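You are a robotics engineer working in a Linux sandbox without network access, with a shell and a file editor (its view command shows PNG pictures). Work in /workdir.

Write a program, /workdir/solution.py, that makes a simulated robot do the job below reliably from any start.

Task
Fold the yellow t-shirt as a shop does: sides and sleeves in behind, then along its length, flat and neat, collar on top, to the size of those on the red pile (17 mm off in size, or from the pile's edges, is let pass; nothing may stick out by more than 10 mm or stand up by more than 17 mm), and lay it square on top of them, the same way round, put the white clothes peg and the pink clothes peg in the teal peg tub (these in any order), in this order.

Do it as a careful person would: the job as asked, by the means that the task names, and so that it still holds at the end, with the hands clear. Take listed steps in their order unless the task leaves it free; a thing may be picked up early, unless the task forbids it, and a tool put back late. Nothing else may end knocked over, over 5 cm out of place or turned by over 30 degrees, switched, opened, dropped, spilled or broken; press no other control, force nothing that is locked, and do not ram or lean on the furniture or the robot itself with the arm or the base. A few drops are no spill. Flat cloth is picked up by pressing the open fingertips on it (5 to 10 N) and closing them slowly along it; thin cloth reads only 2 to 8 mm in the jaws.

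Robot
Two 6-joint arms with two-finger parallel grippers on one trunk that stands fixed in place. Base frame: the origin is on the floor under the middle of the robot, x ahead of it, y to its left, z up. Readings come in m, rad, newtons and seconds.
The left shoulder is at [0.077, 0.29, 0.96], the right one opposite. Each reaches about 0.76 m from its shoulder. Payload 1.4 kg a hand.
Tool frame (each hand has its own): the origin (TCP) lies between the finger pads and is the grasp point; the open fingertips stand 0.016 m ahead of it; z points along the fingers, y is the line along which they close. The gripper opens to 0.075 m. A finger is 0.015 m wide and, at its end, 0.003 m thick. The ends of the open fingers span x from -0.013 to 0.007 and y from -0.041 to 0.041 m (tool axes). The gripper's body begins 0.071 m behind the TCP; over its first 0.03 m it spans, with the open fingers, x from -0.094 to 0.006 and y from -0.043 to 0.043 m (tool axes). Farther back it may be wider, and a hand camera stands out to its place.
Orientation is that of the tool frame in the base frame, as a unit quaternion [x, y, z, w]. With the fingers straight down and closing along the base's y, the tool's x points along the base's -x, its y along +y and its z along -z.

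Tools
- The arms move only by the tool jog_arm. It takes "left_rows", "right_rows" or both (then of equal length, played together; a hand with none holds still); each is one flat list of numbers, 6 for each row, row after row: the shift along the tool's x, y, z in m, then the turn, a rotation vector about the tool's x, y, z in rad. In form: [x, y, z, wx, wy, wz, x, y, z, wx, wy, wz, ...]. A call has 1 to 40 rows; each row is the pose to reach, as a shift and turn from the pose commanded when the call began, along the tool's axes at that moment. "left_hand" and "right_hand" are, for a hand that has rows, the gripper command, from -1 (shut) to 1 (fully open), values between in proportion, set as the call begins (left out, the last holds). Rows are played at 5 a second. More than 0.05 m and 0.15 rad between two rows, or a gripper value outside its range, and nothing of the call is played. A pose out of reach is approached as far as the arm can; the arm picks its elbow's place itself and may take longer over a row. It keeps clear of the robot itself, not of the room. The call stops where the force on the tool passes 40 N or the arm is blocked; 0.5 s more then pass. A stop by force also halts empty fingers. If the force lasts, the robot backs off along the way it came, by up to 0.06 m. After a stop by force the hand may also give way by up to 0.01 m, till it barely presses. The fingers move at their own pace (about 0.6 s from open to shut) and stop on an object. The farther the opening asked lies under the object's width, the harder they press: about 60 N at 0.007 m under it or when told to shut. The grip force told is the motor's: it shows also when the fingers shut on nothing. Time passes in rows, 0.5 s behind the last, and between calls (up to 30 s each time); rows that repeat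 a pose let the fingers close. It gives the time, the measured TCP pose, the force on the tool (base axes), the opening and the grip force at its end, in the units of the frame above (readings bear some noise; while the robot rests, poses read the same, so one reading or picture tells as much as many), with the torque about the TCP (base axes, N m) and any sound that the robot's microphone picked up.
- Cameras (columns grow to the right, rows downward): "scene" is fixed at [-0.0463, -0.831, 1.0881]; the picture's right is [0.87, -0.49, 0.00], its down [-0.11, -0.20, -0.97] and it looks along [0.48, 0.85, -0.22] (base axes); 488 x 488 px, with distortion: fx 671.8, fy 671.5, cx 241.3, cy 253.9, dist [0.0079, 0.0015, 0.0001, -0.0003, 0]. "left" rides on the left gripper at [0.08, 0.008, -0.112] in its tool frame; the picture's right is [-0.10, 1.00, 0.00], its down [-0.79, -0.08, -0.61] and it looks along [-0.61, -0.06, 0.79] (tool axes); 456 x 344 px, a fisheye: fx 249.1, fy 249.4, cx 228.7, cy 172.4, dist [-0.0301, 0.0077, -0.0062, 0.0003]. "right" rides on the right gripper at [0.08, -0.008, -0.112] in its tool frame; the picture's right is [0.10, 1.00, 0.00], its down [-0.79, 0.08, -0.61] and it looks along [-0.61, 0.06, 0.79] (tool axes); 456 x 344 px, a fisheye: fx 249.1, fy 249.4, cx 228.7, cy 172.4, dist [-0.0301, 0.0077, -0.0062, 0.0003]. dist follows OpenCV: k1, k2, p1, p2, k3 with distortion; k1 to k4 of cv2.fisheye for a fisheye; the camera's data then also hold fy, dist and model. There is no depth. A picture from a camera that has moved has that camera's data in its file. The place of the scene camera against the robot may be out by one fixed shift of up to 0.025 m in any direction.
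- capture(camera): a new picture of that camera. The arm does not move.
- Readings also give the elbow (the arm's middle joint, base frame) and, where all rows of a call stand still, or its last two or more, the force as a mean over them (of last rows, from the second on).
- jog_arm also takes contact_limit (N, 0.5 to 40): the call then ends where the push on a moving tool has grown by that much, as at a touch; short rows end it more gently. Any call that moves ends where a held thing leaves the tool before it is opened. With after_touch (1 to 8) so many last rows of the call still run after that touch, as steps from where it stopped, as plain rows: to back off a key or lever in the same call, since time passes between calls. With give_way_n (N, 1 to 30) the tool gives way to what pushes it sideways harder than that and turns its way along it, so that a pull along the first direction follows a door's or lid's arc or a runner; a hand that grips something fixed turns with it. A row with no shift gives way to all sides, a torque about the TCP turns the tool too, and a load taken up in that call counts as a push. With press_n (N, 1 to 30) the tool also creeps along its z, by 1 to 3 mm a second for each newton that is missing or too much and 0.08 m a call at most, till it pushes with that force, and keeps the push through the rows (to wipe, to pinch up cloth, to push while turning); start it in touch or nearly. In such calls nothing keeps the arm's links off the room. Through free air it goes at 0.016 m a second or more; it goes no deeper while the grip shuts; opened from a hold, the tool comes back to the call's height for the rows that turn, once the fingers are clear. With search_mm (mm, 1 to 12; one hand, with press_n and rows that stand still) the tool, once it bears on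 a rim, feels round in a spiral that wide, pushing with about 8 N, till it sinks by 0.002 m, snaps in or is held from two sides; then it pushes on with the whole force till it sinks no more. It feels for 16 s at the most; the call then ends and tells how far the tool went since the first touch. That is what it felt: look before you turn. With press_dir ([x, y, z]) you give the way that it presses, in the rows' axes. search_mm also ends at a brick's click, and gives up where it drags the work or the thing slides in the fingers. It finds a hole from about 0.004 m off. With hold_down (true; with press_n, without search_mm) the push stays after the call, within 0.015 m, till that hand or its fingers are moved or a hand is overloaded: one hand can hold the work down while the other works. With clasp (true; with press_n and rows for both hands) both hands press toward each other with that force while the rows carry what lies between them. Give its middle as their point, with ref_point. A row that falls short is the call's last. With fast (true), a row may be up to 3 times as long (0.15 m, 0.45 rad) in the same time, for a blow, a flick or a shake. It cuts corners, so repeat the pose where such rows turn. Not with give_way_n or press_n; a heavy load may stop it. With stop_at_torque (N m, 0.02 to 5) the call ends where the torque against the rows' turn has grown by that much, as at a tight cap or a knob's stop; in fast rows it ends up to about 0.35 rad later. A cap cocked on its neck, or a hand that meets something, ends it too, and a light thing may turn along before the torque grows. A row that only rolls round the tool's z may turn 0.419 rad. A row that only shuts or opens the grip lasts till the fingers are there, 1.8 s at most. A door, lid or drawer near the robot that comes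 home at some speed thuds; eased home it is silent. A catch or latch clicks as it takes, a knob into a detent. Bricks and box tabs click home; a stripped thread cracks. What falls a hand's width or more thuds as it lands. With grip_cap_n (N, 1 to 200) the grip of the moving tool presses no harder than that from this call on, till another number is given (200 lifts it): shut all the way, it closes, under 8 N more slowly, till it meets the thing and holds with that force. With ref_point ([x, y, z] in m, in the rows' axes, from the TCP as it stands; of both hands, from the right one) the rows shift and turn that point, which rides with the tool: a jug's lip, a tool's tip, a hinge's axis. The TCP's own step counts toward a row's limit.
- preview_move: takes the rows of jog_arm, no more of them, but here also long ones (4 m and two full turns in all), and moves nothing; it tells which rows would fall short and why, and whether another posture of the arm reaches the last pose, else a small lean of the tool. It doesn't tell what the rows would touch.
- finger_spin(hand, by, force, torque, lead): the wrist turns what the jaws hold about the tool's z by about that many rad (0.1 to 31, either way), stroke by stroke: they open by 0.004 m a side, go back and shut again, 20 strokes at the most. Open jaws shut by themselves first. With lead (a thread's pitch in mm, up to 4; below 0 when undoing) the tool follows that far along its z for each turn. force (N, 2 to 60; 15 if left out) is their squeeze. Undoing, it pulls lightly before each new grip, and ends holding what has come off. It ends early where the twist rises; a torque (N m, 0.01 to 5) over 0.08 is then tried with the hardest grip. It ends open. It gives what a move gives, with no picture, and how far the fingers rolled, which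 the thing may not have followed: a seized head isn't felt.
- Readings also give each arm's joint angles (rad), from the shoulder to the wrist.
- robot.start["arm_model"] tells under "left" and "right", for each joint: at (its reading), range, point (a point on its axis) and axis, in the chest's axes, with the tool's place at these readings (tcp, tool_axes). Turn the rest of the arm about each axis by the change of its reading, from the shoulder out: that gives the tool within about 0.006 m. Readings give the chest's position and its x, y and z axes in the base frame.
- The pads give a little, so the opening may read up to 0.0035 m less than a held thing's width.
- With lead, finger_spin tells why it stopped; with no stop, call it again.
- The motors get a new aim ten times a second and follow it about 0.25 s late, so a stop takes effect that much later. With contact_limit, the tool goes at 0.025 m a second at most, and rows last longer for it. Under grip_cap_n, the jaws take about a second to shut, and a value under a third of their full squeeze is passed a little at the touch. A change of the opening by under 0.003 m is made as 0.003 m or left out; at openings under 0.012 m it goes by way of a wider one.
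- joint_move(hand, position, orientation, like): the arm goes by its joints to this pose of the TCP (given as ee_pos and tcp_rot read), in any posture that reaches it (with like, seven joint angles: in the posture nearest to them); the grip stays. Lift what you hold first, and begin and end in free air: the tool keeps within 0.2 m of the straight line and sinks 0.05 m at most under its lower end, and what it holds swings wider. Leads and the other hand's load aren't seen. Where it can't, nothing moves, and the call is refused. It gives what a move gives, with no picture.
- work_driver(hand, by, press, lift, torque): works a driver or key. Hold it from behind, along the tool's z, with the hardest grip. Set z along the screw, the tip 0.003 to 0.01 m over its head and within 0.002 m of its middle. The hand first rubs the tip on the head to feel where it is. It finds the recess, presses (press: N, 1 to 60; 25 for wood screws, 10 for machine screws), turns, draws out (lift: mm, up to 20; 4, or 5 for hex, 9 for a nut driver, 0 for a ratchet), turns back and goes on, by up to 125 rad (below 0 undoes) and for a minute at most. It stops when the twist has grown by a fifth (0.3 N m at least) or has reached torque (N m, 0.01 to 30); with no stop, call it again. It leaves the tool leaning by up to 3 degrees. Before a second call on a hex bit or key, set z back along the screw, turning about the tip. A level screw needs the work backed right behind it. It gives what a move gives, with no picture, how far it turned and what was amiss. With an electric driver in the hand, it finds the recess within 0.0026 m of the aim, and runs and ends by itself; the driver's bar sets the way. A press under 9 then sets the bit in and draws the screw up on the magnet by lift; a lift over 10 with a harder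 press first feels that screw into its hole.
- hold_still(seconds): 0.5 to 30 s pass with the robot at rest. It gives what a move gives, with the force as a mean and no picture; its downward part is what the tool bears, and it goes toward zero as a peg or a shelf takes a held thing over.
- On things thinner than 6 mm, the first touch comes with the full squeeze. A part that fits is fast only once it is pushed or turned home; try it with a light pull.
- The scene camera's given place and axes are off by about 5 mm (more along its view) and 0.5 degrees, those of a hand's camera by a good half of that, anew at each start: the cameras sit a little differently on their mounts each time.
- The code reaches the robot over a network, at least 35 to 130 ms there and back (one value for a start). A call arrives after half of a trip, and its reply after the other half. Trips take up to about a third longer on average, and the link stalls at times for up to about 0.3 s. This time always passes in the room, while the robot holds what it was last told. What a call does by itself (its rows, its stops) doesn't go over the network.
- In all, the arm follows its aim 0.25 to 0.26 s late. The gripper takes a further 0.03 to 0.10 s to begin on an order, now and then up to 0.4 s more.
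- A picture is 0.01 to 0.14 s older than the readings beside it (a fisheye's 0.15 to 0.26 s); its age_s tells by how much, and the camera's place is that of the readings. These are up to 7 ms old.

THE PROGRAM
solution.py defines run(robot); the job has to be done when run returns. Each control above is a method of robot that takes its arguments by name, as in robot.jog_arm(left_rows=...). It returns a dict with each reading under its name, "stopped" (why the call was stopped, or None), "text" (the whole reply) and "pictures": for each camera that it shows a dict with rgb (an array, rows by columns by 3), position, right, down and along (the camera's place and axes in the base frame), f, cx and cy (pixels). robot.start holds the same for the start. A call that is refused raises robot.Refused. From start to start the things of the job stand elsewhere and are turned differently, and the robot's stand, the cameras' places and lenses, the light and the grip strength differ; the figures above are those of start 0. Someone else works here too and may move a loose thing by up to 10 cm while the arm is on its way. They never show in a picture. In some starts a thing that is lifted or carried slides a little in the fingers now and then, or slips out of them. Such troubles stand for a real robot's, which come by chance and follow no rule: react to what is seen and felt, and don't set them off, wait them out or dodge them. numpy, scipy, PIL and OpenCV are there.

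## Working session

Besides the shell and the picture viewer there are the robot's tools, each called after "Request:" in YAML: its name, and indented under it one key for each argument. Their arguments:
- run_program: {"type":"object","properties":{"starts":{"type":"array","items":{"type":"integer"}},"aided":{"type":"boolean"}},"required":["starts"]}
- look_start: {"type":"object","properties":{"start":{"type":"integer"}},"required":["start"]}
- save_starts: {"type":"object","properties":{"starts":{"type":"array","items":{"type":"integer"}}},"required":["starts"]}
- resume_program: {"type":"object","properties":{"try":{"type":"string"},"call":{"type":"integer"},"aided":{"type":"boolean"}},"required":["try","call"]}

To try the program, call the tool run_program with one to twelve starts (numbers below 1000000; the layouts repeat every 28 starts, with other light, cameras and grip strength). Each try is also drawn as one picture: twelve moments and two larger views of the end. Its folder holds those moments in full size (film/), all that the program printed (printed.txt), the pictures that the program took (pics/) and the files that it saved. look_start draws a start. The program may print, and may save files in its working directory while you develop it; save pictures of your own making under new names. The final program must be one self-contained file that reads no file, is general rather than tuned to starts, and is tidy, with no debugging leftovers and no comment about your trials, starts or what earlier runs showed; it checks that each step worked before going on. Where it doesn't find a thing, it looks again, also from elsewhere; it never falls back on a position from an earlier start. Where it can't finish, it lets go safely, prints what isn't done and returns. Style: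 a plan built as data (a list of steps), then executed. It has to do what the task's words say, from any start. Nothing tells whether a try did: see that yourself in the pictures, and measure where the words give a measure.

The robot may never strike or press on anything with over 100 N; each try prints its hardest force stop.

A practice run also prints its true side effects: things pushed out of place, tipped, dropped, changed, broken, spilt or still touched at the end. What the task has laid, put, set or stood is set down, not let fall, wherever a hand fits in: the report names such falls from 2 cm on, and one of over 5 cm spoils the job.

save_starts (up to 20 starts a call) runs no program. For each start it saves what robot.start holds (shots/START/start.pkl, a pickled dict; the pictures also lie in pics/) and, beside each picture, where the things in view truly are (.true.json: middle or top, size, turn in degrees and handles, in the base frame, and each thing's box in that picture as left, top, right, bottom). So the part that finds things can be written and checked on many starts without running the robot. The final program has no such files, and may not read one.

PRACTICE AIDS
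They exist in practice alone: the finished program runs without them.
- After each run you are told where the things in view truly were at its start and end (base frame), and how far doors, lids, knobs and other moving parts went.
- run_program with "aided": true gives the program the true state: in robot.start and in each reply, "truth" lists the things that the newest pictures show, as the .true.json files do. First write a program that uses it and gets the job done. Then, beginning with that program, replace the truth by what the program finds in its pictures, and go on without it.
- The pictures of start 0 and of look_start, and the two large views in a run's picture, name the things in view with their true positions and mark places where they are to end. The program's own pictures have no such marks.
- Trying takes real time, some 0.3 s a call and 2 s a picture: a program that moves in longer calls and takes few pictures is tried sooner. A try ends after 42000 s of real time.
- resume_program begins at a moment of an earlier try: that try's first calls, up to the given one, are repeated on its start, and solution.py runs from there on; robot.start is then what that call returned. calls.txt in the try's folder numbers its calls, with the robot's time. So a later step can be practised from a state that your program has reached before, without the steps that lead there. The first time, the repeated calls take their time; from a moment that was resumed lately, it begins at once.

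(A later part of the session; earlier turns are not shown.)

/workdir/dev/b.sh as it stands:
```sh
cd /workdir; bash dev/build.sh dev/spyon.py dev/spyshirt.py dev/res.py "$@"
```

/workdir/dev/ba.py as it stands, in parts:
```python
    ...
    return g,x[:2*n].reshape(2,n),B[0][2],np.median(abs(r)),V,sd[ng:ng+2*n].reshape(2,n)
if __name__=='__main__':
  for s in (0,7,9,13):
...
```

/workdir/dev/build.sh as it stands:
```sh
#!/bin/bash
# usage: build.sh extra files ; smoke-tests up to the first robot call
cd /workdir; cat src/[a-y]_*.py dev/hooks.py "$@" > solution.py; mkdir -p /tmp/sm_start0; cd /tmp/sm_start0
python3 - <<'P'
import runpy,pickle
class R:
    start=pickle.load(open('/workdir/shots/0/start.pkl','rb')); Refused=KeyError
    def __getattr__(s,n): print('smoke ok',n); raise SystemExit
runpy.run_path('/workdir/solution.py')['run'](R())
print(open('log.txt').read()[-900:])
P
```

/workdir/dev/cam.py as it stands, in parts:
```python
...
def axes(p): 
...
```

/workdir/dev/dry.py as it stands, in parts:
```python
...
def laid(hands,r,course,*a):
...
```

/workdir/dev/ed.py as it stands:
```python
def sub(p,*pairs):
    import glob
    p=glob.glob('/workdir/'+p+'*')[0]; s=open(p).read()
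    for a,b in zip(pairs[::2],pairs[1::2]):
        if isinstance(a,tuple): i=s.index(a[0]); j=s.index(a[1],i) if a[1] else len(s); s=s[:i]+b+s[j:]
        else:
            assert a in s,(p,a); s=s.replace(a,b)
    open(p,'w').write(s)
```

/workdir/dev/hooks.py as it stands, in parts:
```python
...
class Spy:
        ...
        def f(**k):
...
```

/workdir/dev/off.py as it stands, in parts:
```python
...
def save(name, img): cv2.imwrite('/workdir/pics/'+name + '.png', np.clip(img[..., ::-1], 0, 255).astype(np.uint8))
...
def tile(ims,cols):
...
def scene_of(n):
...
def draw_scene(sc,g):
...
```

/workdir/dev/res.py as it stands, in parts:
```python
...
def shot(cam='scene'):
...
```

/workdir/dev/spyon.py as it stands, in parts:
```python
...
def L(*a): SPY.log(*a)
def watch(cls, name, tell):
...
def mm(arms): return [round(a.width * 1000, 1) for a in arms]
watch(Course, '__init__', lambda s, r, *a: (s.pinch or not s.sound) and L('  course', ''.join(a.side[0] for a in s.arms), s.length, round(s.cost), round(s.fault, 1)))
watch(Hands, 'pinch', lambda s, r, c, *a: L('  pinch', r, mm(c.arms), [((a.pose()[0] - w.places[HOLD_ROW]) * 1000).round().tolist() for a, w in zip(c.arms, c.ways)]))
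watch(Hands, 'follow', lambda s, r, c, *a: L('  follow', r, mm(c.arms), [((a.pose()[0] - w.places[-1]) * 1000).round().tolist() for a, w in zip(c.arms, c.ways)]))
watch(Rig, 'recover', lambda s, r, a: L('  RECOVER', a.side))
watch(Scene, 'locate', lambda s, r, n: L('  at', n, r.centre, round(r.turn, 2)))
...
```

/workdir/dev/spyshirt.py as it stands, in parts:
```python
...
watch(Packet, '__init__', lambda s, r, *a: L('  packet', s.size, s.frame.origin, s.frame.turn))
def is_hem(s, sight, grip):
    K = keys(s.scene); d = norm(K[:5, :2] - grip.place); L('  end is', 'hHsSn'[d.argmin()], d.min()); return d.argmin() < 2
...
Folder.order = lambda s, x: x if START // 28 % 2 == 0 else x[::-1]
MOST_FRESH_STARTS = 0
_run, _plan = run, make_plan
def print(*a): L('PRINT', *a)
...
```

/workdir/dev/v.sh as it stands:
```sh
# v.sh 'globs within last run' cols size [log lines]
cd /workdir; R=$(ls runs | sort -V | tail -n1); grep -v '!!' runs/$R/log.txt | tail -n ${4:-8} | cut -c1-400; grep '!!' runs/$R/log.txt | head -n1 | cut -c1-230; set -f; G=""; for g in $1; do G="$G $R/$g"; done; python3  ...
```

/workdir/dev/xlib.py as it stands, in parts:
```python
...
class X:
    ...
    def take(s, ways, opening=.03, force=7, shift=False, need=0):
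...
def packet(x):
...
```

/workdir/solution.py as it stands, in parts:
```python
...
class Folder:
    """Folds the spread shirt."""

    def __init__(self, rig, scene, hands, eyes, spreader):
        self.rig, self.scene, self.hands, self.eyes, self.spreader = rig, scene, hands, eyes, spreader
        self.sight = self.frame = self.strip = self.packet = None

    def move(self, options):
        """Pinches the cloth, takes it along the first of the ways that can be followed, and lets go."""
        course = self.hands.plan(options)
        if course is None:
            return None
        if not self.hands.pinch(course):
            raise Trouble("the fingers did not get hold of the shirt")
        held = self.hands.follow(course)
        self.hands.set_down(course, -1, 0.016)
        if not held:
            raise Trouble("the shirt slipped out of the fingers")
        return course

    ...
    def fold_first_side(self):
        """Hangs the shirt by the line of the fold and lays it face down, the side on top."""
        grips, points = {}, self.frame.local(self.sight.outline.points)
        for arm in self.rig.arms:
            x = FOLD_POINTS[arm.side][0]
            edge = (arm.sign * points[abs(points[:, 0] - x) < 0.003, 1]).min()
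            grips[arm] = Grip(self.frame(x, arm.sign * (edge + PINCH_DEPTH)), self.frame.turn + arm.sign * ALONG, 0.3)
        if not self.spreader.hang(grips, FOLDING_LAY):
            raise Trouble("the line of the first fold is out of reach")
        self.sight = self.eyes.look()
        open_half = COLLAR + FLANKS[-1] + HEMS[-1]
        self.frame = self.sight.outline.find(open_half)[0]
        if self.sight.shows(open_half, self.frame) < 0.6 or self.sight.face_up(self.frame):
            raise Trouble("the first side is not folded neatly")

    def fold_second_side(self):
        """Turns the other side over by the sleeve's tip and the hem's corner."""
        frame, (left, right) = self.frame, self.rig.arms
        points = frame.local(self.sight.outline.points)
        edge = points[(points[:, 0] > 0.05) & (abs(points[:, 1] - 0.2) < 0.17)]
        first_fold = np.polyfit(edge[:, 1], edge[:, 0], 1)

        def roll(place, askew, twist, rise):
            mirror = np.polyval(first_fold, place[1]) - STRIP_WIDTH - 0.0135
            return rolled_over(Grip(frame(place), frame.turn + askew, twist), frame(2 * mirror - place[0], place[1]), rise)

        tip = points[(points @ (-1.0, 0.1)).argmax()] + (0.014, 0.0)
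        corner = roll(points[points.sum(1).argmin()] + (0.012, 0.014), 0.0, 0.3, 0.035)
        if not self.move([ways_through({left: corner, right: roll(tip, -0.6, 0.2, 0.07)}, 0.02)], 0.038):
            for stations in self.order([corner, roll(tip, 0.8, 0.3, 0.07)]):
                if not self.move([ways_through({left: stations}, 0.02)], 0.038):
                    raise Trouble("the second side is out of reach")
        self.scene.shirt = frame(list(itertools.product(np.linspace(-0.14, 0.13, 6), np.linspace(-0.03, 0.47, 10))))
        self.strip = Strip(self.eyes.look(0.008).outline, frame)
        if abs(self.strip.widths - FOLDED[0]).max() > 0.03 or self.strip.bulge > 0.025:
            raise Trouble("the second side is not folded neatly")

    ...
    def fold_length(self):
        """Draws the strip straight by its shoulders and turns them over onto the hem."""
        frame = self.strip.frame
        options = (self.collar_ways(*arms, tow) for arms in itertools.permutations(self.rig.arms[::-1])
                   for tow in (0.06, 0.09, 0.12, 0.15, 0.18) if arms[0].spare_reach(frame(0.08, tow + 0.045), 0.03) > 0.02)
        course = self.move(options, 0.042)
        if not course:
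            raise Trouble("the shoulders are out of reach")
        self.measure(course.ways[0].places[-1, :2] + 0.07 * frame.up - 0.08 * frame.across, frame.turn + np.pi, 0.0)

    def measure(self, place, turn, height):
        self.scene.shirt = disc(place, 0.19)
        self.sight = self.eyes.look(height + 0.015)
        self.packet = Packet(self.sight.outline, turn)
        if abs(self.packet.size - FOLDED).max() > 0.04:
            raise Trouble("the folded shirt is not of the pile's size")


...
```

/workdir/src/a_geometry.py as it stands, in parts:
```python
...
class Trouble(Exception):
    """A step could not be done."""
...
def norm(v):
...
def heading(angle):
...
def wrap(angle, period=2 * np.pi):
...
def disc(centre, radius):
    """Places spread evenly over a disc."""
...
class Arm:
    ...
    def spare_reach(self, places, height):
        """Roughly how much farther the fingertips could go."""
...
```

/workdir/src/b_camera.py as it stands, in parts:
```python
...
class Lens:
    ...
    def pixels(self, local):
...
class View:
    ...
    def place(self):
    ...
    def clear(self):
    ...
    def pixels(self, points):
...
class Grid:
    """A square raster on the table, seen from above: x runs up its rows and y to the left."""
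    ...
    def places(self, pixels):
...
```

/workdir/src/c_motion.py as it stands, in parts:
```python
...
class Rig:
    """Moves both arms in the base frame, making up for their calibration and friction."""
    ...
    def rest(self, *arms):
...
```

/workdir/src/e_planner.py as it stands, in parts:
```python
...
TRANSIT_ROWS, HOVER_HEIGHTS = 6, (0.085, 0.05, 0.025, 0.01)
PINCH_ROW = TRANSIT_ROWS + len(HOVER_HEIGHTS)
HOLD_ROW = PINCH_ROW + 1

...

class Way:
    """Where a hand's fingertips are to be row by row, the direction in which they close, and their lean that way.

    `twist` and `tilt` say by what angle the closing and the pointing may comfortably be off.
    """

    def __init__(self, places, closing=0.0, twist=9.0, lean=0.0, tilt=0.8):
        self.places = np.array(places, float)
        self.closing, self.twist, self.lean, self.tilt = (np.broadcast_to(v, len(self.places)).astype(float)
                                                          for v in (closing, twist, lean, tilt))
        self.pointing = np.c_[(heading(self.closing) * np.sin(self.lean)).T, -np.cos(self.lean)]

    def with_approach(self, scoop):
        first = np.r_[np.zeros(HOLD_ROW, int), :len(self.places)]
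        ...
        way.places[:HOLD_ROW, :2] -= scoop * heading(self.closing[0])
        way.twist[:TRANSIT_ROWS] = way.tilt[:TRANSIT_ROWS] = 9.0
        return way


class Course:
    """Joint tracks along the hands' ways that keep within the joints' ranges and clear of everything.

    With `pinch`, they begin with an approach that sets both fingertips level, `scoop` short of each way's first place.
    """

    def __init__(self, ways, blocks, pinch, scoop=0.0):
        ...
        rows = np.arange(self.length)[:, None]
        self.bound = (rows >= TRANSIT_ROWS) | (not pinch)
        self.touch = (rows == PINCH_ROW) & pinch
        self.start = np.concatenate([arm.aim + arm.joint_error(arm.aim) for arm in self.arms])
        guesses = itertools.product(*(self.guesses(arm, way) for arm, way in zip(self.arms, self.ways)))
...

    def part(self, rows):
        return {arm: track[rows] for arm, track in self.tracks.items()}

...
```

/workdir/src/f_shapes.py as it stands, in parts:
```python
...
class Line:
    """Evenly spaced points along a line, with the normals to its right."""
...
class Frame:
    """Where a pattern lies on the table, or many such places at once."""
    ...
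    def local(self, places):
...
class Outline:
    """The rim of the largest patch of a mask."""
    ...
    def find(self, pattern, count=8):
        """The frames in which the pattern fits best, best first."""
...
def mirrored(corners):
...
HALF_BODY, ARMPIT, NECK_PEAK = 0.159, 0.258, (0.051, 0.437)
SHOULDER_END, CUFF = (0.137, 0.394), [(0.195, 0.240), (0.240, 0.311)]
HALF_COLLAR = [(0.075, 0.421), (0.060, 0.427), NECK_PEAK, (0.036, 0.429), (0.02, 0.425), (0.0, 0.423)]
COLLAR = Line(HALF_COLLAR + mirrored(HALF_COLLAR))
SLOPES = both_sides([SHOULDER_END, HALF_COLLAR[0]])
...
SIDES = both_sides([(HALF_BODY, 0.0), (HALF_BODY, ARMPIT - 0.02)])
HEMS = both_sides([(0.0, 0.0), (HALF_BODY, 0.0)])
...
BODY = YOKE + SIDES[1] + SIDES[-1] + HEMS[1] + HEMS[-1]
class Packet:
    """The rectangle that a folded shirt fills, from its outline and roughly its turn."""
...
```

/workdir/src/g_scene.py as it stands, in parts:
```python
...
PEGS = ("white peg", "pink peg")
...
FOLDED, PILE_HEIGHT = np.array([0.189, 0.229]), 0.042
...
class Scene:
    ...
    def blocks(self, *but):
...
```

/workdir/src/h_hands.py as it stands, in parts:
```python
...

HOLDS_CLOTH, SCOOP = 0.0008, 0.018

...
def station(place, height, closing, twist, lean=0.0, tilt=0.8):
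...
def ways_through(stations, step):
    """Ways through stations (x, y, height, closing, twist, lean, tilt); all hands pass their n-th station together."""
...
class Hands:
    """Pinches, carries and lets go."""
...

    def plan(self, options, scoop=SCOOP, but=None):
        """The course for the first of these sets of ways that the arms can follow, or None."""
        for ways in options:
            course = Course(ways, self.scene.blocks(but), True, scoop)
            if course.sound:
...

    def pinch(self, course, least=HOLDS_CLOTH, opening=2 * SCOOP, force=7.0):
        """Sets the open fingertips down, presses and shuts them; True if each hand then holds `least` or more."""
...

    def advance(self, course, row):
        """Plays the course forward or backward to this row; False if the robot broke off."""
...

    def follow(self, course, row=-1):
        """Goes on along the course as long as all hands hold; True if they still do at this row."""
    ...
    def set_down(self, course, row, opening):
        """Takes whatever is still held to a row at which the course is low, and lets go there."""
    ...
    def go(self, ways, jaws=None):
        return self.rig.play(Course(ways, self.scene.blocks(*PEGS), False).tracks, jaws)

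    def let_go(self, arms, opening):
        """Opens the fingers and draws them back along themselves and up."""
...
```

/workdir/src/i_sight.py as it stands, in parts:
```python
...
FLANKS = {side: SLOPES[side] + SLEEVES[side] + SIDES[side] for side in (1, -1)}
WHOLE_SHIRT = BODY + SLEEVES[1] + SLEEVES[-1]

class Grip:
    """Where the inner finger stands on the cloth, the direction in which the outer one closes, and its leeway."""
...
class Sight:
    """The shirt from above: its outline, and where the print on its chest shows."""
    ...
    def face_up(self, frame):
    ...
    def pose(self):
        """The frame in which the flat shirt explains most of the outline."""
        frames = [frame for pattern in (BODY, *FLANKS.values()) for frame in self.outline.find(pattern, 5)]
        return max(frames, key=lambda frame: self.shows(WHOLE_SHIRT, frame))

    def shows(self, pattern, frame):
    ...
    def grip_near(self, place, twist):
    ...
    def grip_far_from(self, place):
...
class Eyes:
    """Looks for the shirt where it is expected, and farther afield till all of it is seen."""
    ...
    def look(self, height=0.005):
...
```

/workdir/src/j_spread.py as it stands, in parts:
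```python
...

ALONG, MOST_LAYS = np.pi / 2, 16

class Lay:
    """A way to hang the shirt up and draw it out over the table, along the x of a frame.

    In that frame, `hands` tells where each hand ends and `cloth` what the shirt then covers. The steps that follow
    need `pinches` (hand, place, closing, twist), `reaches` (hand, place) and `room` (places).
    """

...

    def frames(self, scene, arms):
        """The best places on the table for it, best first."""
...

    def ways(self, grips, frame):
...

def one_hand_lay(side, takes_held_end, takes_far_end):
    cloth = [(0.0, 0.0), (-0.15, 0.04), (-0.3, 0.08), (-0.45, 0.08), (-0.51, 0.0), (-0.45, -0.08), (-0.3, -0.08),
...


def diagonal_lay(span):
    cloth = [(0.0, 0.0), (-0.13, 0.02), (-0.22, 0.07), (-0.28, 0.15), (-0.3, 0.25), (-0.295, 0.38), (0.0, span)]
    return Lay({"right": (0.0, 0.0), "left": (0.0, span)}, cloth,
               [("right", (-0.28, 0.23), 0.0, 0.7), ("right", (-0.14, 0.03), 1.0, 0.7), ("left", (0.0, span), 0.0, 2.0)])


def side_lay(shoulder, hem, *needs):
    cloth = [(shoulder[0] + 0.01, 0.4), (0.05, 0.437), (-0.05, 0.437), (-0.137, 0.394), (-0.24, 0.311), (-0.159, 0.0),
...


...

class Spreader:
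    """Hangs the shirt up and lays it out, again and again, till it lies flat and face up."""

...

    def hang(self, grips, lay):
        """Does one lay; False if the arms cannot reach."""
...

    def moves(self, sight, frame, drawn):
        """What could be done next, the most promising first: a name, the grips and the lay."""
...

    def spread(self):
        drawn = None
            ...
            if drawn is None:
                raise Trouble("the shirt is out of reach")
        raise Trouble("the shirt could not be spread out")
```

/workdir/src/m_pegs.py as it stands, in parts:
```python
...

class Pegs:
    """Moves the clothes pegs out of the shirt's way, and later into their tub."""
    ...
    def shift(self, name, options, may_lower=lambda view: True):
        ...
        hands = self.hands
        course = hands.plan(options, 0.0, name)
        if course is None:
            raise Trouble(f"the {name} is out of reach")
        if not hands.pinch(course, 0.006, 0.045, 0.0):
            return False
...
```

```bash
cd /workdir && python3 - <<'E'
exec(open('dev/ed.py').read())
sub('src/i',
'WHOLE_SHIRT = BODY', 'CORNERS = {side: SIDES[side] + HEMS[side] for side in (1, -1)}\nWHOLE_SHIRT = BODY',
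'''        frames = [frame for pattern in (BODY, *FLANKS.values()) for frame in self.outline.find(pattern, 5)]
''','''        patterns = (BODY, *FLANKS.values(), CORNERS[1] + CORNERS[-1])
        frames = [frame for pattern in patterns for frame in self.outline.find(pattern, 5)]
''')
sub('src/j',
'ALONG, MOST_LAYS = np.pi / 2, 16','ALONG, OVERRUN, MOST_LAYS = np.pi / 2, 0.035, 16',
('    In that frame, `hands`','    def frames'),'''    In that frame, `held` tells what each hand holds and `cloth` what the shirt covers in the end. The steps that follow
    need `pinches` (hand, place, closing, twist), `reaches` (hand, place) and `room` (places).
    """

    def __init__(self, held, cloth, pinches, reaches=(), room=()):
        self.hands = {side: np.subtract(place, (OVERRUN, 0.0)) for side, place in held.items()}
        self.pinches, self.reaches, self.room = pinches, reaches, [*room, np.subtract(min(cloth), (0.08, 0.0))]
        self.rim = Line(cloth + cloth[:1], 0.045)
        self.cloth = np.r_[cloth, self.rim.points]
        self.depth = np.mean([place[0] for place in held.values()]) - min(cloth)[0]
        self.travel = np.array([self.depth + 0.05, 0.0])

''',
('def one_hand_lay','def diagonal_lay'),'''def one_hand_lay(side):
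    cloth = [(0.0, 0.0), (-0.15, 0.04), (-0.3, 0.08), (-0.45, 0.08), (-0.51, 0.0), (-0.45, -0.08), (-0.3, -0.08),
             (-0.15, -0.04)]
    return Lay({side: (0.02, 0.0)}, cloth,
               [("right", (-0.02, 0.0), 0.0, 1.0)] + [("left", (-0.47, y), 0.0, 0.7) for y in (-0.06, 0.06)])


''',
'{"right": (0.0, 0.0), "left": (0.0, span)}','{"right": (0.02, 0.0), "left": (0.02, span)}',
('def side_lay','class Spreader'),'''def side_lay(shoulder, hem, edge, *needs):
    cloth = [(edge, 0.4), (0.05, 0.437), (-0.05, 0.437), (-0.137, 0.394), (-0.24, 0.311), (-0.159, 0.0), (edge, 0.0)]
    return Lay({"right": shoulder, "left": hem}, cloth, *needs)


FOLD_LINE = 0.11
BEFORE_FOLDING = [("right", (-FOLD_LINE, 0.39), ALONG, 0.4), ("left", (-FOLD_LINE, 0.012), ALONG, 0.4)]
FOLDING_LAY = side_lay((FOLD_LINE, 0.39), (FOLD_LINE, 0.013), 0.095,
                       [("left", (-0.226, 0.313), 0.6, 0.5), ("left", (-0.147, 0.014), 0.0, 0.9),
                        ("right", (0.08, 0.4), 0.9, 0.4)], [("right", (0.08, 0.14))], [(-0.17, 0.47), (0.11, 0.42)])


''',
('    def moves(','    def spread('),'''    def moves(self, sight, frame, last):
        """What could be done after the last lay, the most promising first: its name, the grips and the lay."""
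        left, right = self.rig.arms
        sides = [side for side in ((1, -1) if sight.face_up(frame) else (-1, 1))
                 if max(sight.shows(FLANKS[side], frame), sight.shows(CORNERS[side], frame)) > 0.55]
        for (x, y), side in itertools.product(((0.13, 0.398), (0.09, 0.415), (0.055, 0.43)), sides):
            shoulder = (x, y) if sight.shows(SLOPES[side], frame) > 0.3 else (x + 0.09, y - 0.04)
            grips = {right: sight.grip_near(frame(side * shoulder[0], shoulder[1]), 0.4),
                     left: sight.grip_near(frame(side * 0.19, -0.04), 0.8)}
            span = max(np.hypot(HALF_BODY - x, y) - 0.03, norm(grips[right].place - grips[left].place))
            yield "side", grips, side_lay((0.125, span + 0.01), (0.149, 0.01), 0.15, BEFORE_FOLDING)
        for side in sides:
            yield "end", {left: sight.grip_near(frame(side * CUFF[1][0], CUFF[1][1]), 0.7)}, one_hand_lay("left")
        far = sight.grip_far_from(self.laid.origin if self.laid else sight.outline.centre)
        ends = sorted([far, sight.grip_far_from(far.place)], key=lambda grip: grip.place[1])
        span = norm(ends[0].place - ends[1].place)
        if last == "end" and span > 0.37:
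            yield "ends", {right: ends[0], left: ends[1]}, diagonal_lay(span + 0.02)
        for arm in self.rig.arms:
            for grip in (far, sight.grip_near(arm.base[:2] + (0.35, 0.0), 1.0)):
                yield "end", {arm: grip}, one_hand_lay(arm.side)

''',
'drawn','last')
E
cat > src/k_fold.py <<'E'
# ---------------------------------------------------------------- folding

STRIP_WIDTH, PINCH_DEPTH, LOOP = 0.183, 0.018, 0.027
STRIP_AREA = list(itertools.product(np.linspace(-0.14, 0.13, 6), np.linspace(-0.03, 0.47, 10)))


class Strip:
    """The shirt with both sides folded in: its frame, at the middle of the hem, and its width along its length."""

    def __init__(self, outline, frame):
        for _ in range(2):
            x, y = frame.local(outline.points).T
            facing = (outline.normals @ frame.axes.T)[:, 0]
            slant, middle = np.mean([np.polyfit(y[on], x[on], 1) for on in
                                     ((side * facing > 0.7) & (abs(y - 0.2) < 0.18) for side in (-1, 1))], 0)
            frame = Frame(frame(middle, np.median(y[(abs(x - middle) < 0.07) & (y < 0.2)])), frame.turn - slant)
        self.frame, self.points = frame, frame.local(outline.points)
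        x, y = self.points.T
        self.length = y.max()
        self.sides = np.array([[pick(x[abs(y - share * self.length) < 0.015]) for pick in (min, max)]
                               for share in np.linspace(0.08, 0.85, 6)])
        self.widths = np.diff(self.sides)[:, 0]


class Folder:
    """Folds the spread shirt."""

    def __init__(self, rig, scene, hands, eyes, spreader):
        self.rig, self.scene, self.hands, self.eyes, self.spreader = rig, scene, hands, eyes, spreader
        self.sight = self.frame = self.strip = self.packet = None

    def move(self, options):
        """Pinches the cloth, takes it along the first of the ways that can be followed, and lets go."""
        course = self.hands.plan(options)
        if course is None:
            raise Trouble("the edge to be folded is out of reach")
        if not self.hands.pinch(course):
            raise Trouble("the fingers did not get hold of the shirt")
        held = self.hands.follow(course)
        self.hands.set_down(course, -1, 0.016)
        if not held:
            raise Trouble("the shirt slipped out of the fingers")
        return course

    def spread(self):
        self.sight, self.frame = self.spreader.spread()

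    def fold_first_side(self):
        """Hangs the shirt by the line of the fold and lays it face down, the side on top."""
        grips, points = {}, self.frame.local(self.sight.outline.points)
        for arm in self.rig.arms:
            edge = (arm.sign * points[abs(points[:, 0] + FOLD_LINE) < 0.003, 1]).min()
            grips[arm] = Grip(self.frame(-FOLD_LINE, arm.sign * (edge + PINCH_DEPTH)),
                              self.frame.turn + arm.sign * ALONG, 0.3)
        if not self.spreader.hang(grips, FOLDING_LAY):
            raise Trouble("the line of the first fold is out of reach")
        self.sight = self.eyes.look()
        open_half = COLLAR + FLANKS[-1] + HEMS[-1]
        self.frame = self.sight.outline.find(open_half)[0]
        if self.sight.shows(open_half, self.frame) < 0.6 or self.sight.face_up(self.frame):
            raise Trouble("the first side is not folded neatly")

    def turn_in(self, outward, inset, closing, rise, shift):
        """Turns the corner that lies farthest `outward` over the second fold, on a low arc."""
        frame = self.frame
        points = frame.local(self.sight.outline.points)
        edge = points[(points[:, 0] > 0.04) & (abs(points[:, 1] - 0.2) < 0.17)]
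        held = points[(points @ outward).argmax()] + inset
        fold = np.polyval(np.polyfit(edge[:, 1], edge[:, 0], 1), held[1]) - STRIP_WIDTH
        goal = np.array([2 * fold - LOOP - held[0], held[1] + shift])
        arc = ((0, -0.003, 0.8), (0.03, 0.015, 0.8), (0.3, rise, 0.6), (0.7, rise, 0.3), (1, 0.005 + 0.3 * rise, 0.15))
        stations = [station(frame(held + (goal - held) * share), height, frame.turn + closing * (1 - 2 * share), 0.3,
                            -share, tilt) for share, height, tilt in arc]
        self.move(ways_through({arm: stations}, 0.02) for arm in self.rig.arms)

    def fold_second_side(self):
        self.turn_in((-1.0, -1.0), (PINCH_DEPTH, 0.01), 0.0, 0.035, 0.0)
        self.sight = self.eyes.look()

    def fold_second_sleeve(self):
        self.turn_in((-1.0, 0.1), (0.025, 0.0), 0.6, 0.07, 0.025)
        self.scene.shirt = self.frame(STRIP_AREA)
        self.strip = Strip(self.eyes.look(0.008).outline, self.frame)
        if abs(self.strip.widths - STRIP_WIDTH).max() > 0.04:
            raise Trouble("the second side is not folded neatly")

    def collar_ways(self, near, far, tow):
        strip, frame, stations = self.strip, self.strip.frame, {}
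        for arm, side, edge in zip((far, near), (-1, 1), strip.sides[-1]):
            x = edge - side * 0.017
            top = strip.points[abs(strip.points[:, 0] - x) < 0.004, 1].max() - PINCH_DEPTH
            arc = ((top, -0.003, 1, 0, 0.8), (top + 0.015, 0.02, 1, 0, 0.8), (top + tow - 0.01, 0.07, 1, 0, 0.8),
                   (top + tow - 0.04, 0.09, 0.6, 0, 0.8), (tow + 0.255, 0.09, -0.4, -0.3, 0.8),
                   (tow + 0.09, 0.075, -1, -0.7, 0.5), (tow + 0.4 - top, 0.022, -1, -1.0, 0.25))
            stations[arm] = [station(frame(x, y), height, frame.turn - ALONG - 0.7 * side * askew, 0.25, lean, tilt)
                             for y, height, askew, lean, tilt in arc]
        return ways_through(stations, np.array([20, 22, 20, 25, 25, 18]) / 1000)

    def fold_length(self):
        """Draws the strip straight by its shoulders and turns them over onto the hem."""
        frame = self.strip.frame
        course = self.move(self.collar_ways(near, far, tow) for near, far in itertools.permutations(self.rig.arms[::-1])
                           for tow in (0.08, 0.11, 0.14, 0.17, 0.2) if near.spare_reach(frame(0.08, tow), 0.03) > 0.02)
        shoulders = np.mean([way.places[-1, :2] for way in course.ways], 0)
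        self.measure(Frame(shoulders + 0.07 * frame.up, frame.turn + np.pi), 0.0)

    def measure(self, expected, height):
        self.scene.shirt = disc(expected.origin, 0.19)
        self.sight = self.eyes.look(height + 0.015)
        self.packet = Packet(self.sight.outline, expected.turn)
        if abs(self.packet.size - FOLDED).max() > 0.04:
            raise Trouble("the folded shirt is not of the pile's size")


E
cat > dev/mock.py <<'E'
# dry run of the planning with ideal cloth: python3 dev/mock.py layouts...
exec(open('/workdir/dev/off.py').read())
import time
def play(s,tracks,jaws=None,push=0.,settle=0):
    for a,t in tracks.items(): a.aim=a.read=a.command=np.array(t[-1]); a.in_step=True; a.width=.007
    return True
Rig.play=play
LOG=[]
_c=Course.__init__
def ci(s,*a):
    _c(s,*a)
    if s.pinch: LOG.append(''.join(a.side[0] for a in s.arms)+('%.0f'%s.fault if s.sound else '!%.0f'%s.fault)); Course.last=s
Course.__init__=ci
HALF=[(0,0),(.159,0),(.159,.258),*CUFF,(.21,.343),(.173,.373),SHOULDER_END]+HALF_COLLAR
FULL=np.array(HALF+mirrored(HALF)); RECT=np.array([(-.094,-.115),(.094,-.115),(.094,.095),(.05,.115),(-.05,.115),(-.094,.095)])
def sight_of(P,up=None):
    g=Grid(P.mean(0),.4,.0015); m=cv2.fillPoly(np.zeros((g.size,g.size),np.uint8),[g.pixels(P).round().astype(np.int32)],1)
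    s=Sight.__new__(Sight); s.outline=Outline(m,g); s.print=np.zeros((0,2)) if up is None else np.tile(up,(1000,1)); return s
def report(n):
    print(n,' '.join(LOG[:6]),end=' | '); LOG.clear()
def fr(f): return '(%.2f %.2f %.0f)'%(*f.origin,np.degrees(wrap(f.turn)))
def draw(P,col): cv2.polylines(IM,[G.pixels(P).round().astype(np.int32)],True,col)
def to_packet(n):
    global sc,rig,l,r,hands,eyes,sp,fo,IM,G
    sc=scene_of(n); rig=sc.rig; l,r=rig.arms; hands=Hands(rig,sc); eyes=Eyes(rig,sc); sp=Spreader(rig,sc,hands,eyes); fo=Folder(rig,sc,hands,eyes,sp)
    for p in PEGS: sc.things.pop(p,None)
    G=Grid((.45,.2),.62,.0035); IM=draw_scene(sc,G); cv2.putText(IM,str(n),(5,20),0,.7,(255,255,255),2)
    sp.hang({l:Grip(sc.shirt.mean(0),0,1)},one_hand_lay('left')); report('R'+fr(sp.laid)); f=sp.laid
    sp.hang({r:Grip(f(-.02,0),f.turn,.7),l:Grip(f(-.47,0),f.turn,.7)},diagonal_lay(.47)); report('C'+fr(sp.laid)); f=sp.laid
    sp.hang({r:Grip(f(-.28,.23),f.turn+.5,.4),l:Grip(f(0,.47),f.turn,.8)},side_lay((.125,.388),(.149,.01),.15,BEFORE_FOLDING)); report('D'+fr(sp.laid)); f=sp.laid
    fo.frame,fo.sight=f,sight_of(f(FULL))
    shapes=iter([lambda:sp.laid(FULL.clip(-1,[.093,1]))]*2+[lambda:sp.laid(FULL.clip([-.09,-1],[.093,1]))])
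    eyes.look=lambda *a: sight_of(next(shapes)())
    def measure(e,h): fo.sight=sight_of(e(RECT)); fo.packet=Packet(fo.sight.outline,e.turn); draw(e(RECT),(255,255,255))
    fo.measure=measure
    fo.fold_first_side(); draw(sp.laid(FULL.clip(-1,[.093,1])),(255,255,0)); report('F'+fr(sp.laid)); fo.fold_second_side(); fo.fold_second_sleeve(); report('G'); fo.fold_length(); report('H'+fr(fo.packet.frame))
    pickle.dump((fo.packet.frame.origin,fo.packet.frame.turn),open('/workdir/dev/scene/p%d.pk'%n,'wb'))
if __name__=='__main__':
  IMS=[]
  for n in map(int,sys.argv[1:]):
    t=time.time(); print('\n',n,end=': ')
    try: to_packet(n)
    except Trouble as e: report('TROUBLE '+str(e))
    print('%.0fs'%(time.time()-t),end=''); IMS.append(IM)
  save('tmp',tile(IMS,4))
E
python3 dev/mock.py 0 1 3 4 2 5 15 18 11 13 14 16 17 8 12 20
```

```text
 0: R(0.38 -0.10 -108) l0 | C(0.71 0.00 5) rl4 | D(0.51 0.40 174) rl!5 rl2 | F(0.48 0.43 174) lr4 | G l0 l0 | H(0.46 0.28 -6) lr1 | 6s
 1: R(0.36 -0.08 -108) l0 | C(0.69 0.04 5) rl5 | D(0.50 0.44 170) rl4 | F(0.46 0.50 170) lr4 | G l0 l0 | H(0.42 0.30 -10) lr0 | 6s
 3: R(0.35 -0.21 -112) l0 | C(0.73 -0.10 9) rl0 | D(0.49 0.28 174) rl0 | F(0.41 0.39 179) lr1 | G l0 l0 | H(0.41 0.24 -1) lr1 | 6s
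 4: R(0.36 -0.08 -108) l0 | C(0.71 0.00 9) rl4 | D(0.50 0.40 170) rl0 | F(0.44 0.46 174) lr4 | G l0 l1 | H(0.42 0.29 -6) lr1 | 6s
 2: R(0.45 0.08 -71) l0 | C(0.56 0.11 9) rl0 | D(0.59 0.55 128) rl0 | F(0.36 0.61 174) lr0 | G l0 l0 | TROUBLE the edge to be folded is out of reach rl!122 rl!96 rl!71 rl!47 rl!23 | 8s
 5: R(0.50 0.08 -62) l0 | C(0.59 0.18 14) rl1 | D(0.57 0.58 128) rl2 | F(0.48 0.64 156) lr0 | G l0 l1 | TROUBLE the edge to be folded is out of reach rl!155 rl!129 rl!104 rl!79 rl!54 | 7s
 15: R(0.40 0.12 -76) l0 | C(0.70 0.02 -7) rl1 | D(0.70 0.02 -7)  | TROUBLE the line of the first fold is out of reach  | 3s
 18: R(0.46 0.12 -67) l0 | C(0.54 0.21 14) rl0 | D(0.54 0.21 14) rl!14 rl!18 rl!19 rl!27 rl!12 | TROUBLE the line of the first fold is out of reach  | 7s
 11: R(0.40 -0.04 -94) l0 | C(0.60 0.18 18) rl1 | D(0.62 0.43 110) rl0 | F(0.34 0.53 179) lr0 | G l0 l0 | H(0.33 0.32 -1) lr1 | 5s
 13: R(0.49 -0.08 -90) l0 | C(0.61 0.02 -2) rl0 | D(0.45 0.51 165) rl0 | F(0.40 0.49 174) lr0 | G l0 l0 | H(0.38 0.31 -6) lr1 | 6s
 14: R(0.40 -0.02 -94) l0 | C(0.79 -0.15 9) rl0 | D(0.61 0.47 119) rl0 | F(0.33 0.53 179) lr0 | G l0 l0 | H(0.32 0.32 -1) lr!6 lr1 | 6s
 16: R(0.42 0.01 -90) l0 | C(0.61 0.11 9) rl0 | D(0.45 0.54 165) rl0 | F(0.39 0.50 174) lr0 | G l0 l0 | H(0.37 0.33 -6) lr1 | 6s
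 17: R(0.42 -0.05 -94) l0 | C(0.57 0.09 5) rl0 | D(0.41 0.55 170) rl0 | F(0.34 0.51 179) lr0 | G l0 l0 | H(0.33 0.34 -1) lr3 | 6s
 8: R(0.34 -0.09 -112) l0 | C(0.71 0.00 9) rl4 | D(0.50 0.41 170) rl0 | F(0.46 0.46 170) lr2 | G l0 l0 | H(0.43 0.29 -10) lr1 | 6s
 12: R(0.35 -0.08 -108) l0 | C(0.65 0.06 5) rl!6 rl2 | D(0.49 0.46 170) rl0 | F(0.42 0.50 174) lr1 | G l0 l0 | H(0.40 0.30 -6) lr2 | 7s
 20: R(0.33 -0.11 -117) l0 | C(0.68 0.04 5) rl1 | D(0.50 0.41 170) rl2 | F(0.46 0.47 170) lr1 | G l0 l1 | H(0.42 0.28 -10) lr0 | 6s
```

View /workdir/pics/tmp.png

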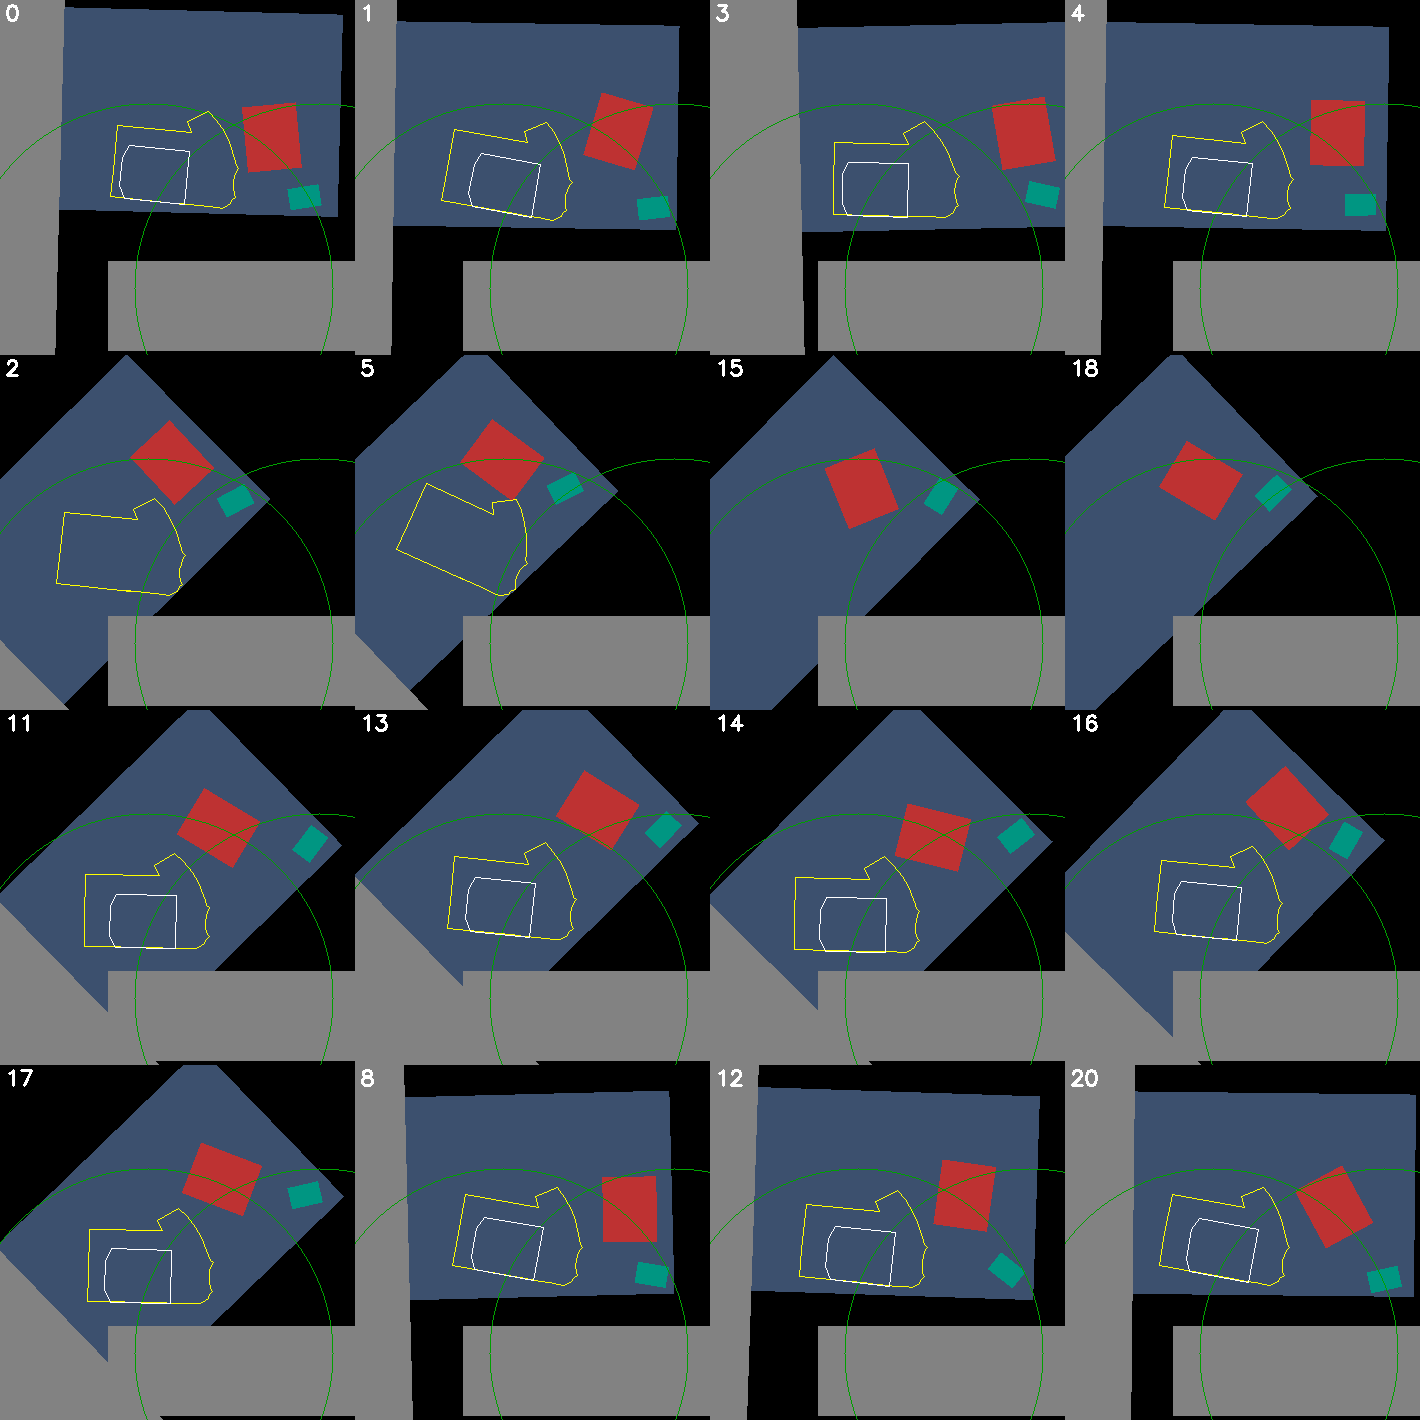

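```bash
cd /workdir && python3 - <<'E'
exec(open('dev/ed.py').read())
sub('src/e',
'''PINCH_ROW = TRANSIT_ROWS + len(HOVER_HEIGHTS)
HOLD_ROW = PINCH_ROW + 1''','''TOUCH_ROW = TRANSIT_ROWS + len(HOVER_HEIGHTS)
OPEN_ROW, HOLD_ROW = TOUCH_ROW + 1, TOUCH_ROW + 2''',
'class Way:','''class Grasp:
    """How the open fingers take hold, and the `least` that they then hold.

    They touch down with `force`, `slide` on over the table, and shut while the hand moves on by `scoop`.
    """

    def __init__(self, opening, force, least, scoop=0.0, slide=0.0):
        self.opening, self.force, self.least, self.scoop, self.slide = opening, force, least, scoop, slide


class Way:''',
('    def with_approach','        way.twist[:TRANSIT'),'''    def with_approach(self, grasp):
        first, inward = np.r_[np.zeros(HOLD_ROW, int), :len(self.places)], heading(self.closing[0])
        way = Way(*(v[first] for v in (self.places, self.closing, self.twist, self.lean, self.tilt)))
        way.places[:HOLD_ROW] -= grasp.scoop * np.r_[inward * np.cos(self.lean[0]), np.sin(self.lean[0])]
        way.places[:OPEN_ROW, :2] -= grasp.slide * inward
        way.places[:TOUCH_ROW, 2] += np.r_[[0.15] * TRANSIT_ROWS, HOVER_HEIGHTS]
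''',
('    With `pinch`, they','        self.start ='),'''    With a `grasp`, they begin with the approach that it needs.
    """

    def __init__(self, ways, blocks, grasp=None):
        self.arms, self.blocks, self.grasp = list(ways), blocks, grasp
        self.ways = [way.with_approach(grasp) if grasp else way for way in ways.values()]
        self.length, self.row = len(self.ways[0].places), HOLD_ROW if grasp else 0
        rows = np.arange(self.length)[:, None]
        self.bound = (rows >= TRANSIT_ROWS) | (not grasp)
        self.level = (rows == TOUCH_ROW) & bool(grasp and not grasp.slide)
''',
'self.touch','self.level','self.pinch','self.grasp')
sub('src/h',
'HOLDS_CLOTH, SCOOP = 0.0008, 0.018','HOLDS_CLOTH = 0.0008\nPINCH = Grasp(0.036, 7.0, HOLDS_CLOTH, scoop=0.018)',
'options, scoop=SCOOP, but=None','options, grasp=PINCH, but=None',
'self.scene.blocks(but), True, scoop)','self.scene.blocks(but), grasp)',
('    def pinch(','    def advance'),'''    def take(self, course):
        """Sets the open fingertips down, presses and shuts them; True if each hand then holds enough."""
        rig, arms, grasp = self.rig, course.arms, course.grasp
        rig.rest(*(arm for arm in rig.arms if arm not in arms))
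        slide = np.linspace(TOUCH_ROW, OPEN_ROW, 1 + round(grasp.slide / 0.008))
        descent = np.r_[TRANSIT_ROWS + 1:OPEN_ROW, TOUCH_ROW, slide]
        pushes = grasp.force * np.r_[np.zeros(len(HOVER_HEIGHTS)), 0.4, np.ones(len(slide))]
        if (rig.play(course.part(np.r_[:TRANSIT_ROWS + 1]), dict.fromkeys(arms, grasp.opening))
                and rig.play(course.part(descent), push=pushes)
                and rig.play(course.part([OPEN_ROW + 0.5]), dict.fromkeys(arms, grasp.opening / 2), grasp.force)
                and rig.play(course.part([HOLD_ROW] * 2), dict.fromkeys(arms, 0.0), grasp.force)
                and min(arm.width for arm in arms) >= grasp.least):
            return True
        self.let_go(arms, grasp.opening)
        return False

''',
'self.scene.blocks(*PEGS), False)','self.scene.blocks(*PEGS))')
sub('src/e','''        return {arm: track[rows] for arm, track in self.tracks.items()}''','''        return {arm: np.array([np.interp(rows, np.arange(self.length), joint) for joint in track.T]).T
                for arm, track in self.tracks.items()}''')
sub('src/j','hands.pinch(','hands.take(')
sub('src/k','hands.pinch(','hands.take(','def move(self, options):','def move(self, options, grasp=PINCH):','self.hands.plan(options)','self.hands.plan(options, grasp)',
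'self.hands.set_down(course, -1, 0.016)','self.hands.set_down(course, -1, 0.015 + grasp.least)','"the edge to be folded is out of reach"','"the shirt is out of reach"')
sub('src/m','hands.plan(options, 0.0, name)','hands.plan(options, PEG_GRASP, name)','hands.pinch(course, 0.006, 0.045, 0.0)','hands.take(course)',
'class Pegs:','PEG_GRASP = Grasp(0.045, 0.0, 0.006)\n\n\nclass Pegs:')
sub('dev/spyon','s.pinch or','s.grasp or',"watch(Hands, 'pinch'","watch(Hands, 'take'",
"watch(Rig, 'recover'","_lg = Hands.let_go\ndef let_go(s, arms, o): L('  open from', mm(arms)); _lg(s, arms, o)\nHands.let_go = let_go\nwatch(Rig, 'recover'")
sub('dev/mock.py','s.pinch','s.grasp')
sub('dev/spyshirt',('def is_hem','MOST_FRESH'),'')
E
cat > dev/e5.py <<'E'
WEDGE = Grasp(.05, 3., .004, scoop=-.025, slide=.065)
def hang_ways(arm, s, skew=0., y=-.005, d=.045, u=-.07):
    P, Q, H = fo.packet.frame, sc.pile, PILE_HEIGHT; x = fo.packet.size[0] / 2 - d; Lh = fo.packet.size[0] - d
    a = P.turn + ALONG + s * (ALONG - skew); b = a + wrap(Q.turn - P.turn)
    S = [station(P(s * v, y), h, a, tw, 1.1, tw) for v, h, tw in ((x, .002, .1), (x, .02, .15), (x - .04, .1, .2), (x - .08, Lh + .01, .3), (x - .08, Lh + H + .04, .3))]
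    S += [station(Q(s * v, y), H + h, b, tw, 1.15, tw) for v, h, tw in ((u, Lh + .04, .3), (u, Lh, .3), (u + .04, .085, .2), (x - .015, .035, .15), (x + .005, .016, .15))]
    return ways_through({arm: S}, np.array([10, 20, 20, 20, 18, 8, 15, 15, 9]) / 1000)
def main():
    fo.measure(Frame((.476, .118), -np.pi / 2), 0.)
    c = hands.plan([hang_ways(r, 1)], WEDGE); hands.take(c); n = c.length - c.row; k = c.row
    for s in (.2, .35, .6, .72, .85): hands.follow(c, k + int(s * n)); shot()
    hands.follow(c); shot(); hands.let_go([r], .019); rig.rest(r); shot()
    fo.measure(sc.pile, PILE_HEIGHT); L(sc.pile.local(fo.packet.frame.origin), wrap(fo.packet.frame.turn - sc.pile.turn))
E
bash dev/b.sh dev/e5.py
```

```text
smoke ok joint_move
```

Request:
resume_program:
  try: "032_start38"
  call: 504
  aided: true

```text
start 38: the program ran to its end; ended at 690 s after 33 calls; force stops 0; side effects: none; picture: runs/040_start38/film.png
truly, at the start (base frame, m): yellow t-shirt middle [0.532, 0.137, 0.766], its own corners (two of the hem, then the upper outer ends) [[0.55, 0.131, 0.741], [0.514, 0.187, 0.741], [0.491, 0.223, 0.745], [0.6, 0.065, 0.741]], the middle of its top edge [0.528, 0.252, 0.741], 24% lying open; white clothes peg middle [0.404, -0.076, 0.748], turned 179.0 degrees; teal peg tub top [0.277, -0.319, 0.744], turned -89.0 degrees; pink clothes peg middle [0.276, -0.098, 0.748], turned -15.0 degrees; teal peg tub middle [0.277, -0.319, 0.76], turned -89.0 degrees; folded red t-shirt middle [0.52, -0.238, 0.771], turned -77.0 degrees; folded red t-shirt middle [0.519, -0.229, 0.75], turned -80.0 degrees
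truly, at the end (base frame, m): yellow t-shirt middle [0.514, -0.221, 0.791], its own corners (two of the hem, then the upper outer ends) [[0.56, -0.103, 0.743], [0.598, -0.286, 0.783], [0.518, -0.262, 0.798], [0.524, -0.085, 0.741]], the middle of its top edge [0.594, -0.265, 0.783], 30% lying open; white clothes peg middle [0.365, -0.34, 0.748], turned 135.0 degrees; pink clothes peg middle [0.675, -0.34, 0.748], turned 3.0 degrees; folded red t-shirt middle [0.52, -0.238, 0.771], turned -77.0 degrees; folded red t-shirt middle [0.519, -0.229, 0.75], turned -80.0 degrees; teal peg tub middle [0.277, -0.319, 0.76], turned -89.0 degrees
truly, parts that move: top dark chest of drawers dark drawer slides from 0 (shut) to 313 (open) mm: 0 at the start, 0 to 0 on the way, 0 at the end
```

```bash
cd /workdir && bash dev/v.sh 'look0*.png shot*.png' 3 400 10
```

```text
[72|670|c15]   follow True [6.8] [[-63.0, 414.0, 101.0]]
[96|672|c17]   follow True [6.8] [[-58.0, 357.0, 182.0]]
[128|676|c19]   follow True [6.8] [[-36.0, 131.0, 186.0]]
[147|678|c21]   follow True [6.8] [[-34.0, 123.0, 133.0]]
[167|680|c23]   follow True [6.8] [[-18.0, 68.0, 51.0]]
[197|682|c25]   follow True [6.8] [[1.0, 1.0, -1.0]]
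[200|682|c26]   open from [6.8]
[229|690|c33] look 2  0.039 [0.52, -0.202]
[229|690|c33]   packet [0.248, 0.176] [0.522, -0.2] 4.8946
[229|690|c33] CRASH File "solution.py", line 1929, in main fo.measure(sc.pile, PILE_HEIGHT); L(sc.pile.local(fo.packet.frame.origin), wrap(fo.packet.frame.turn - sc.pile.turn)) File "solution.py", line 1574, in measure raise Trouble("the folded shirt is not of the pile's size") <run_path>.Trouble: the folded shirt is not of the pile's size 
```

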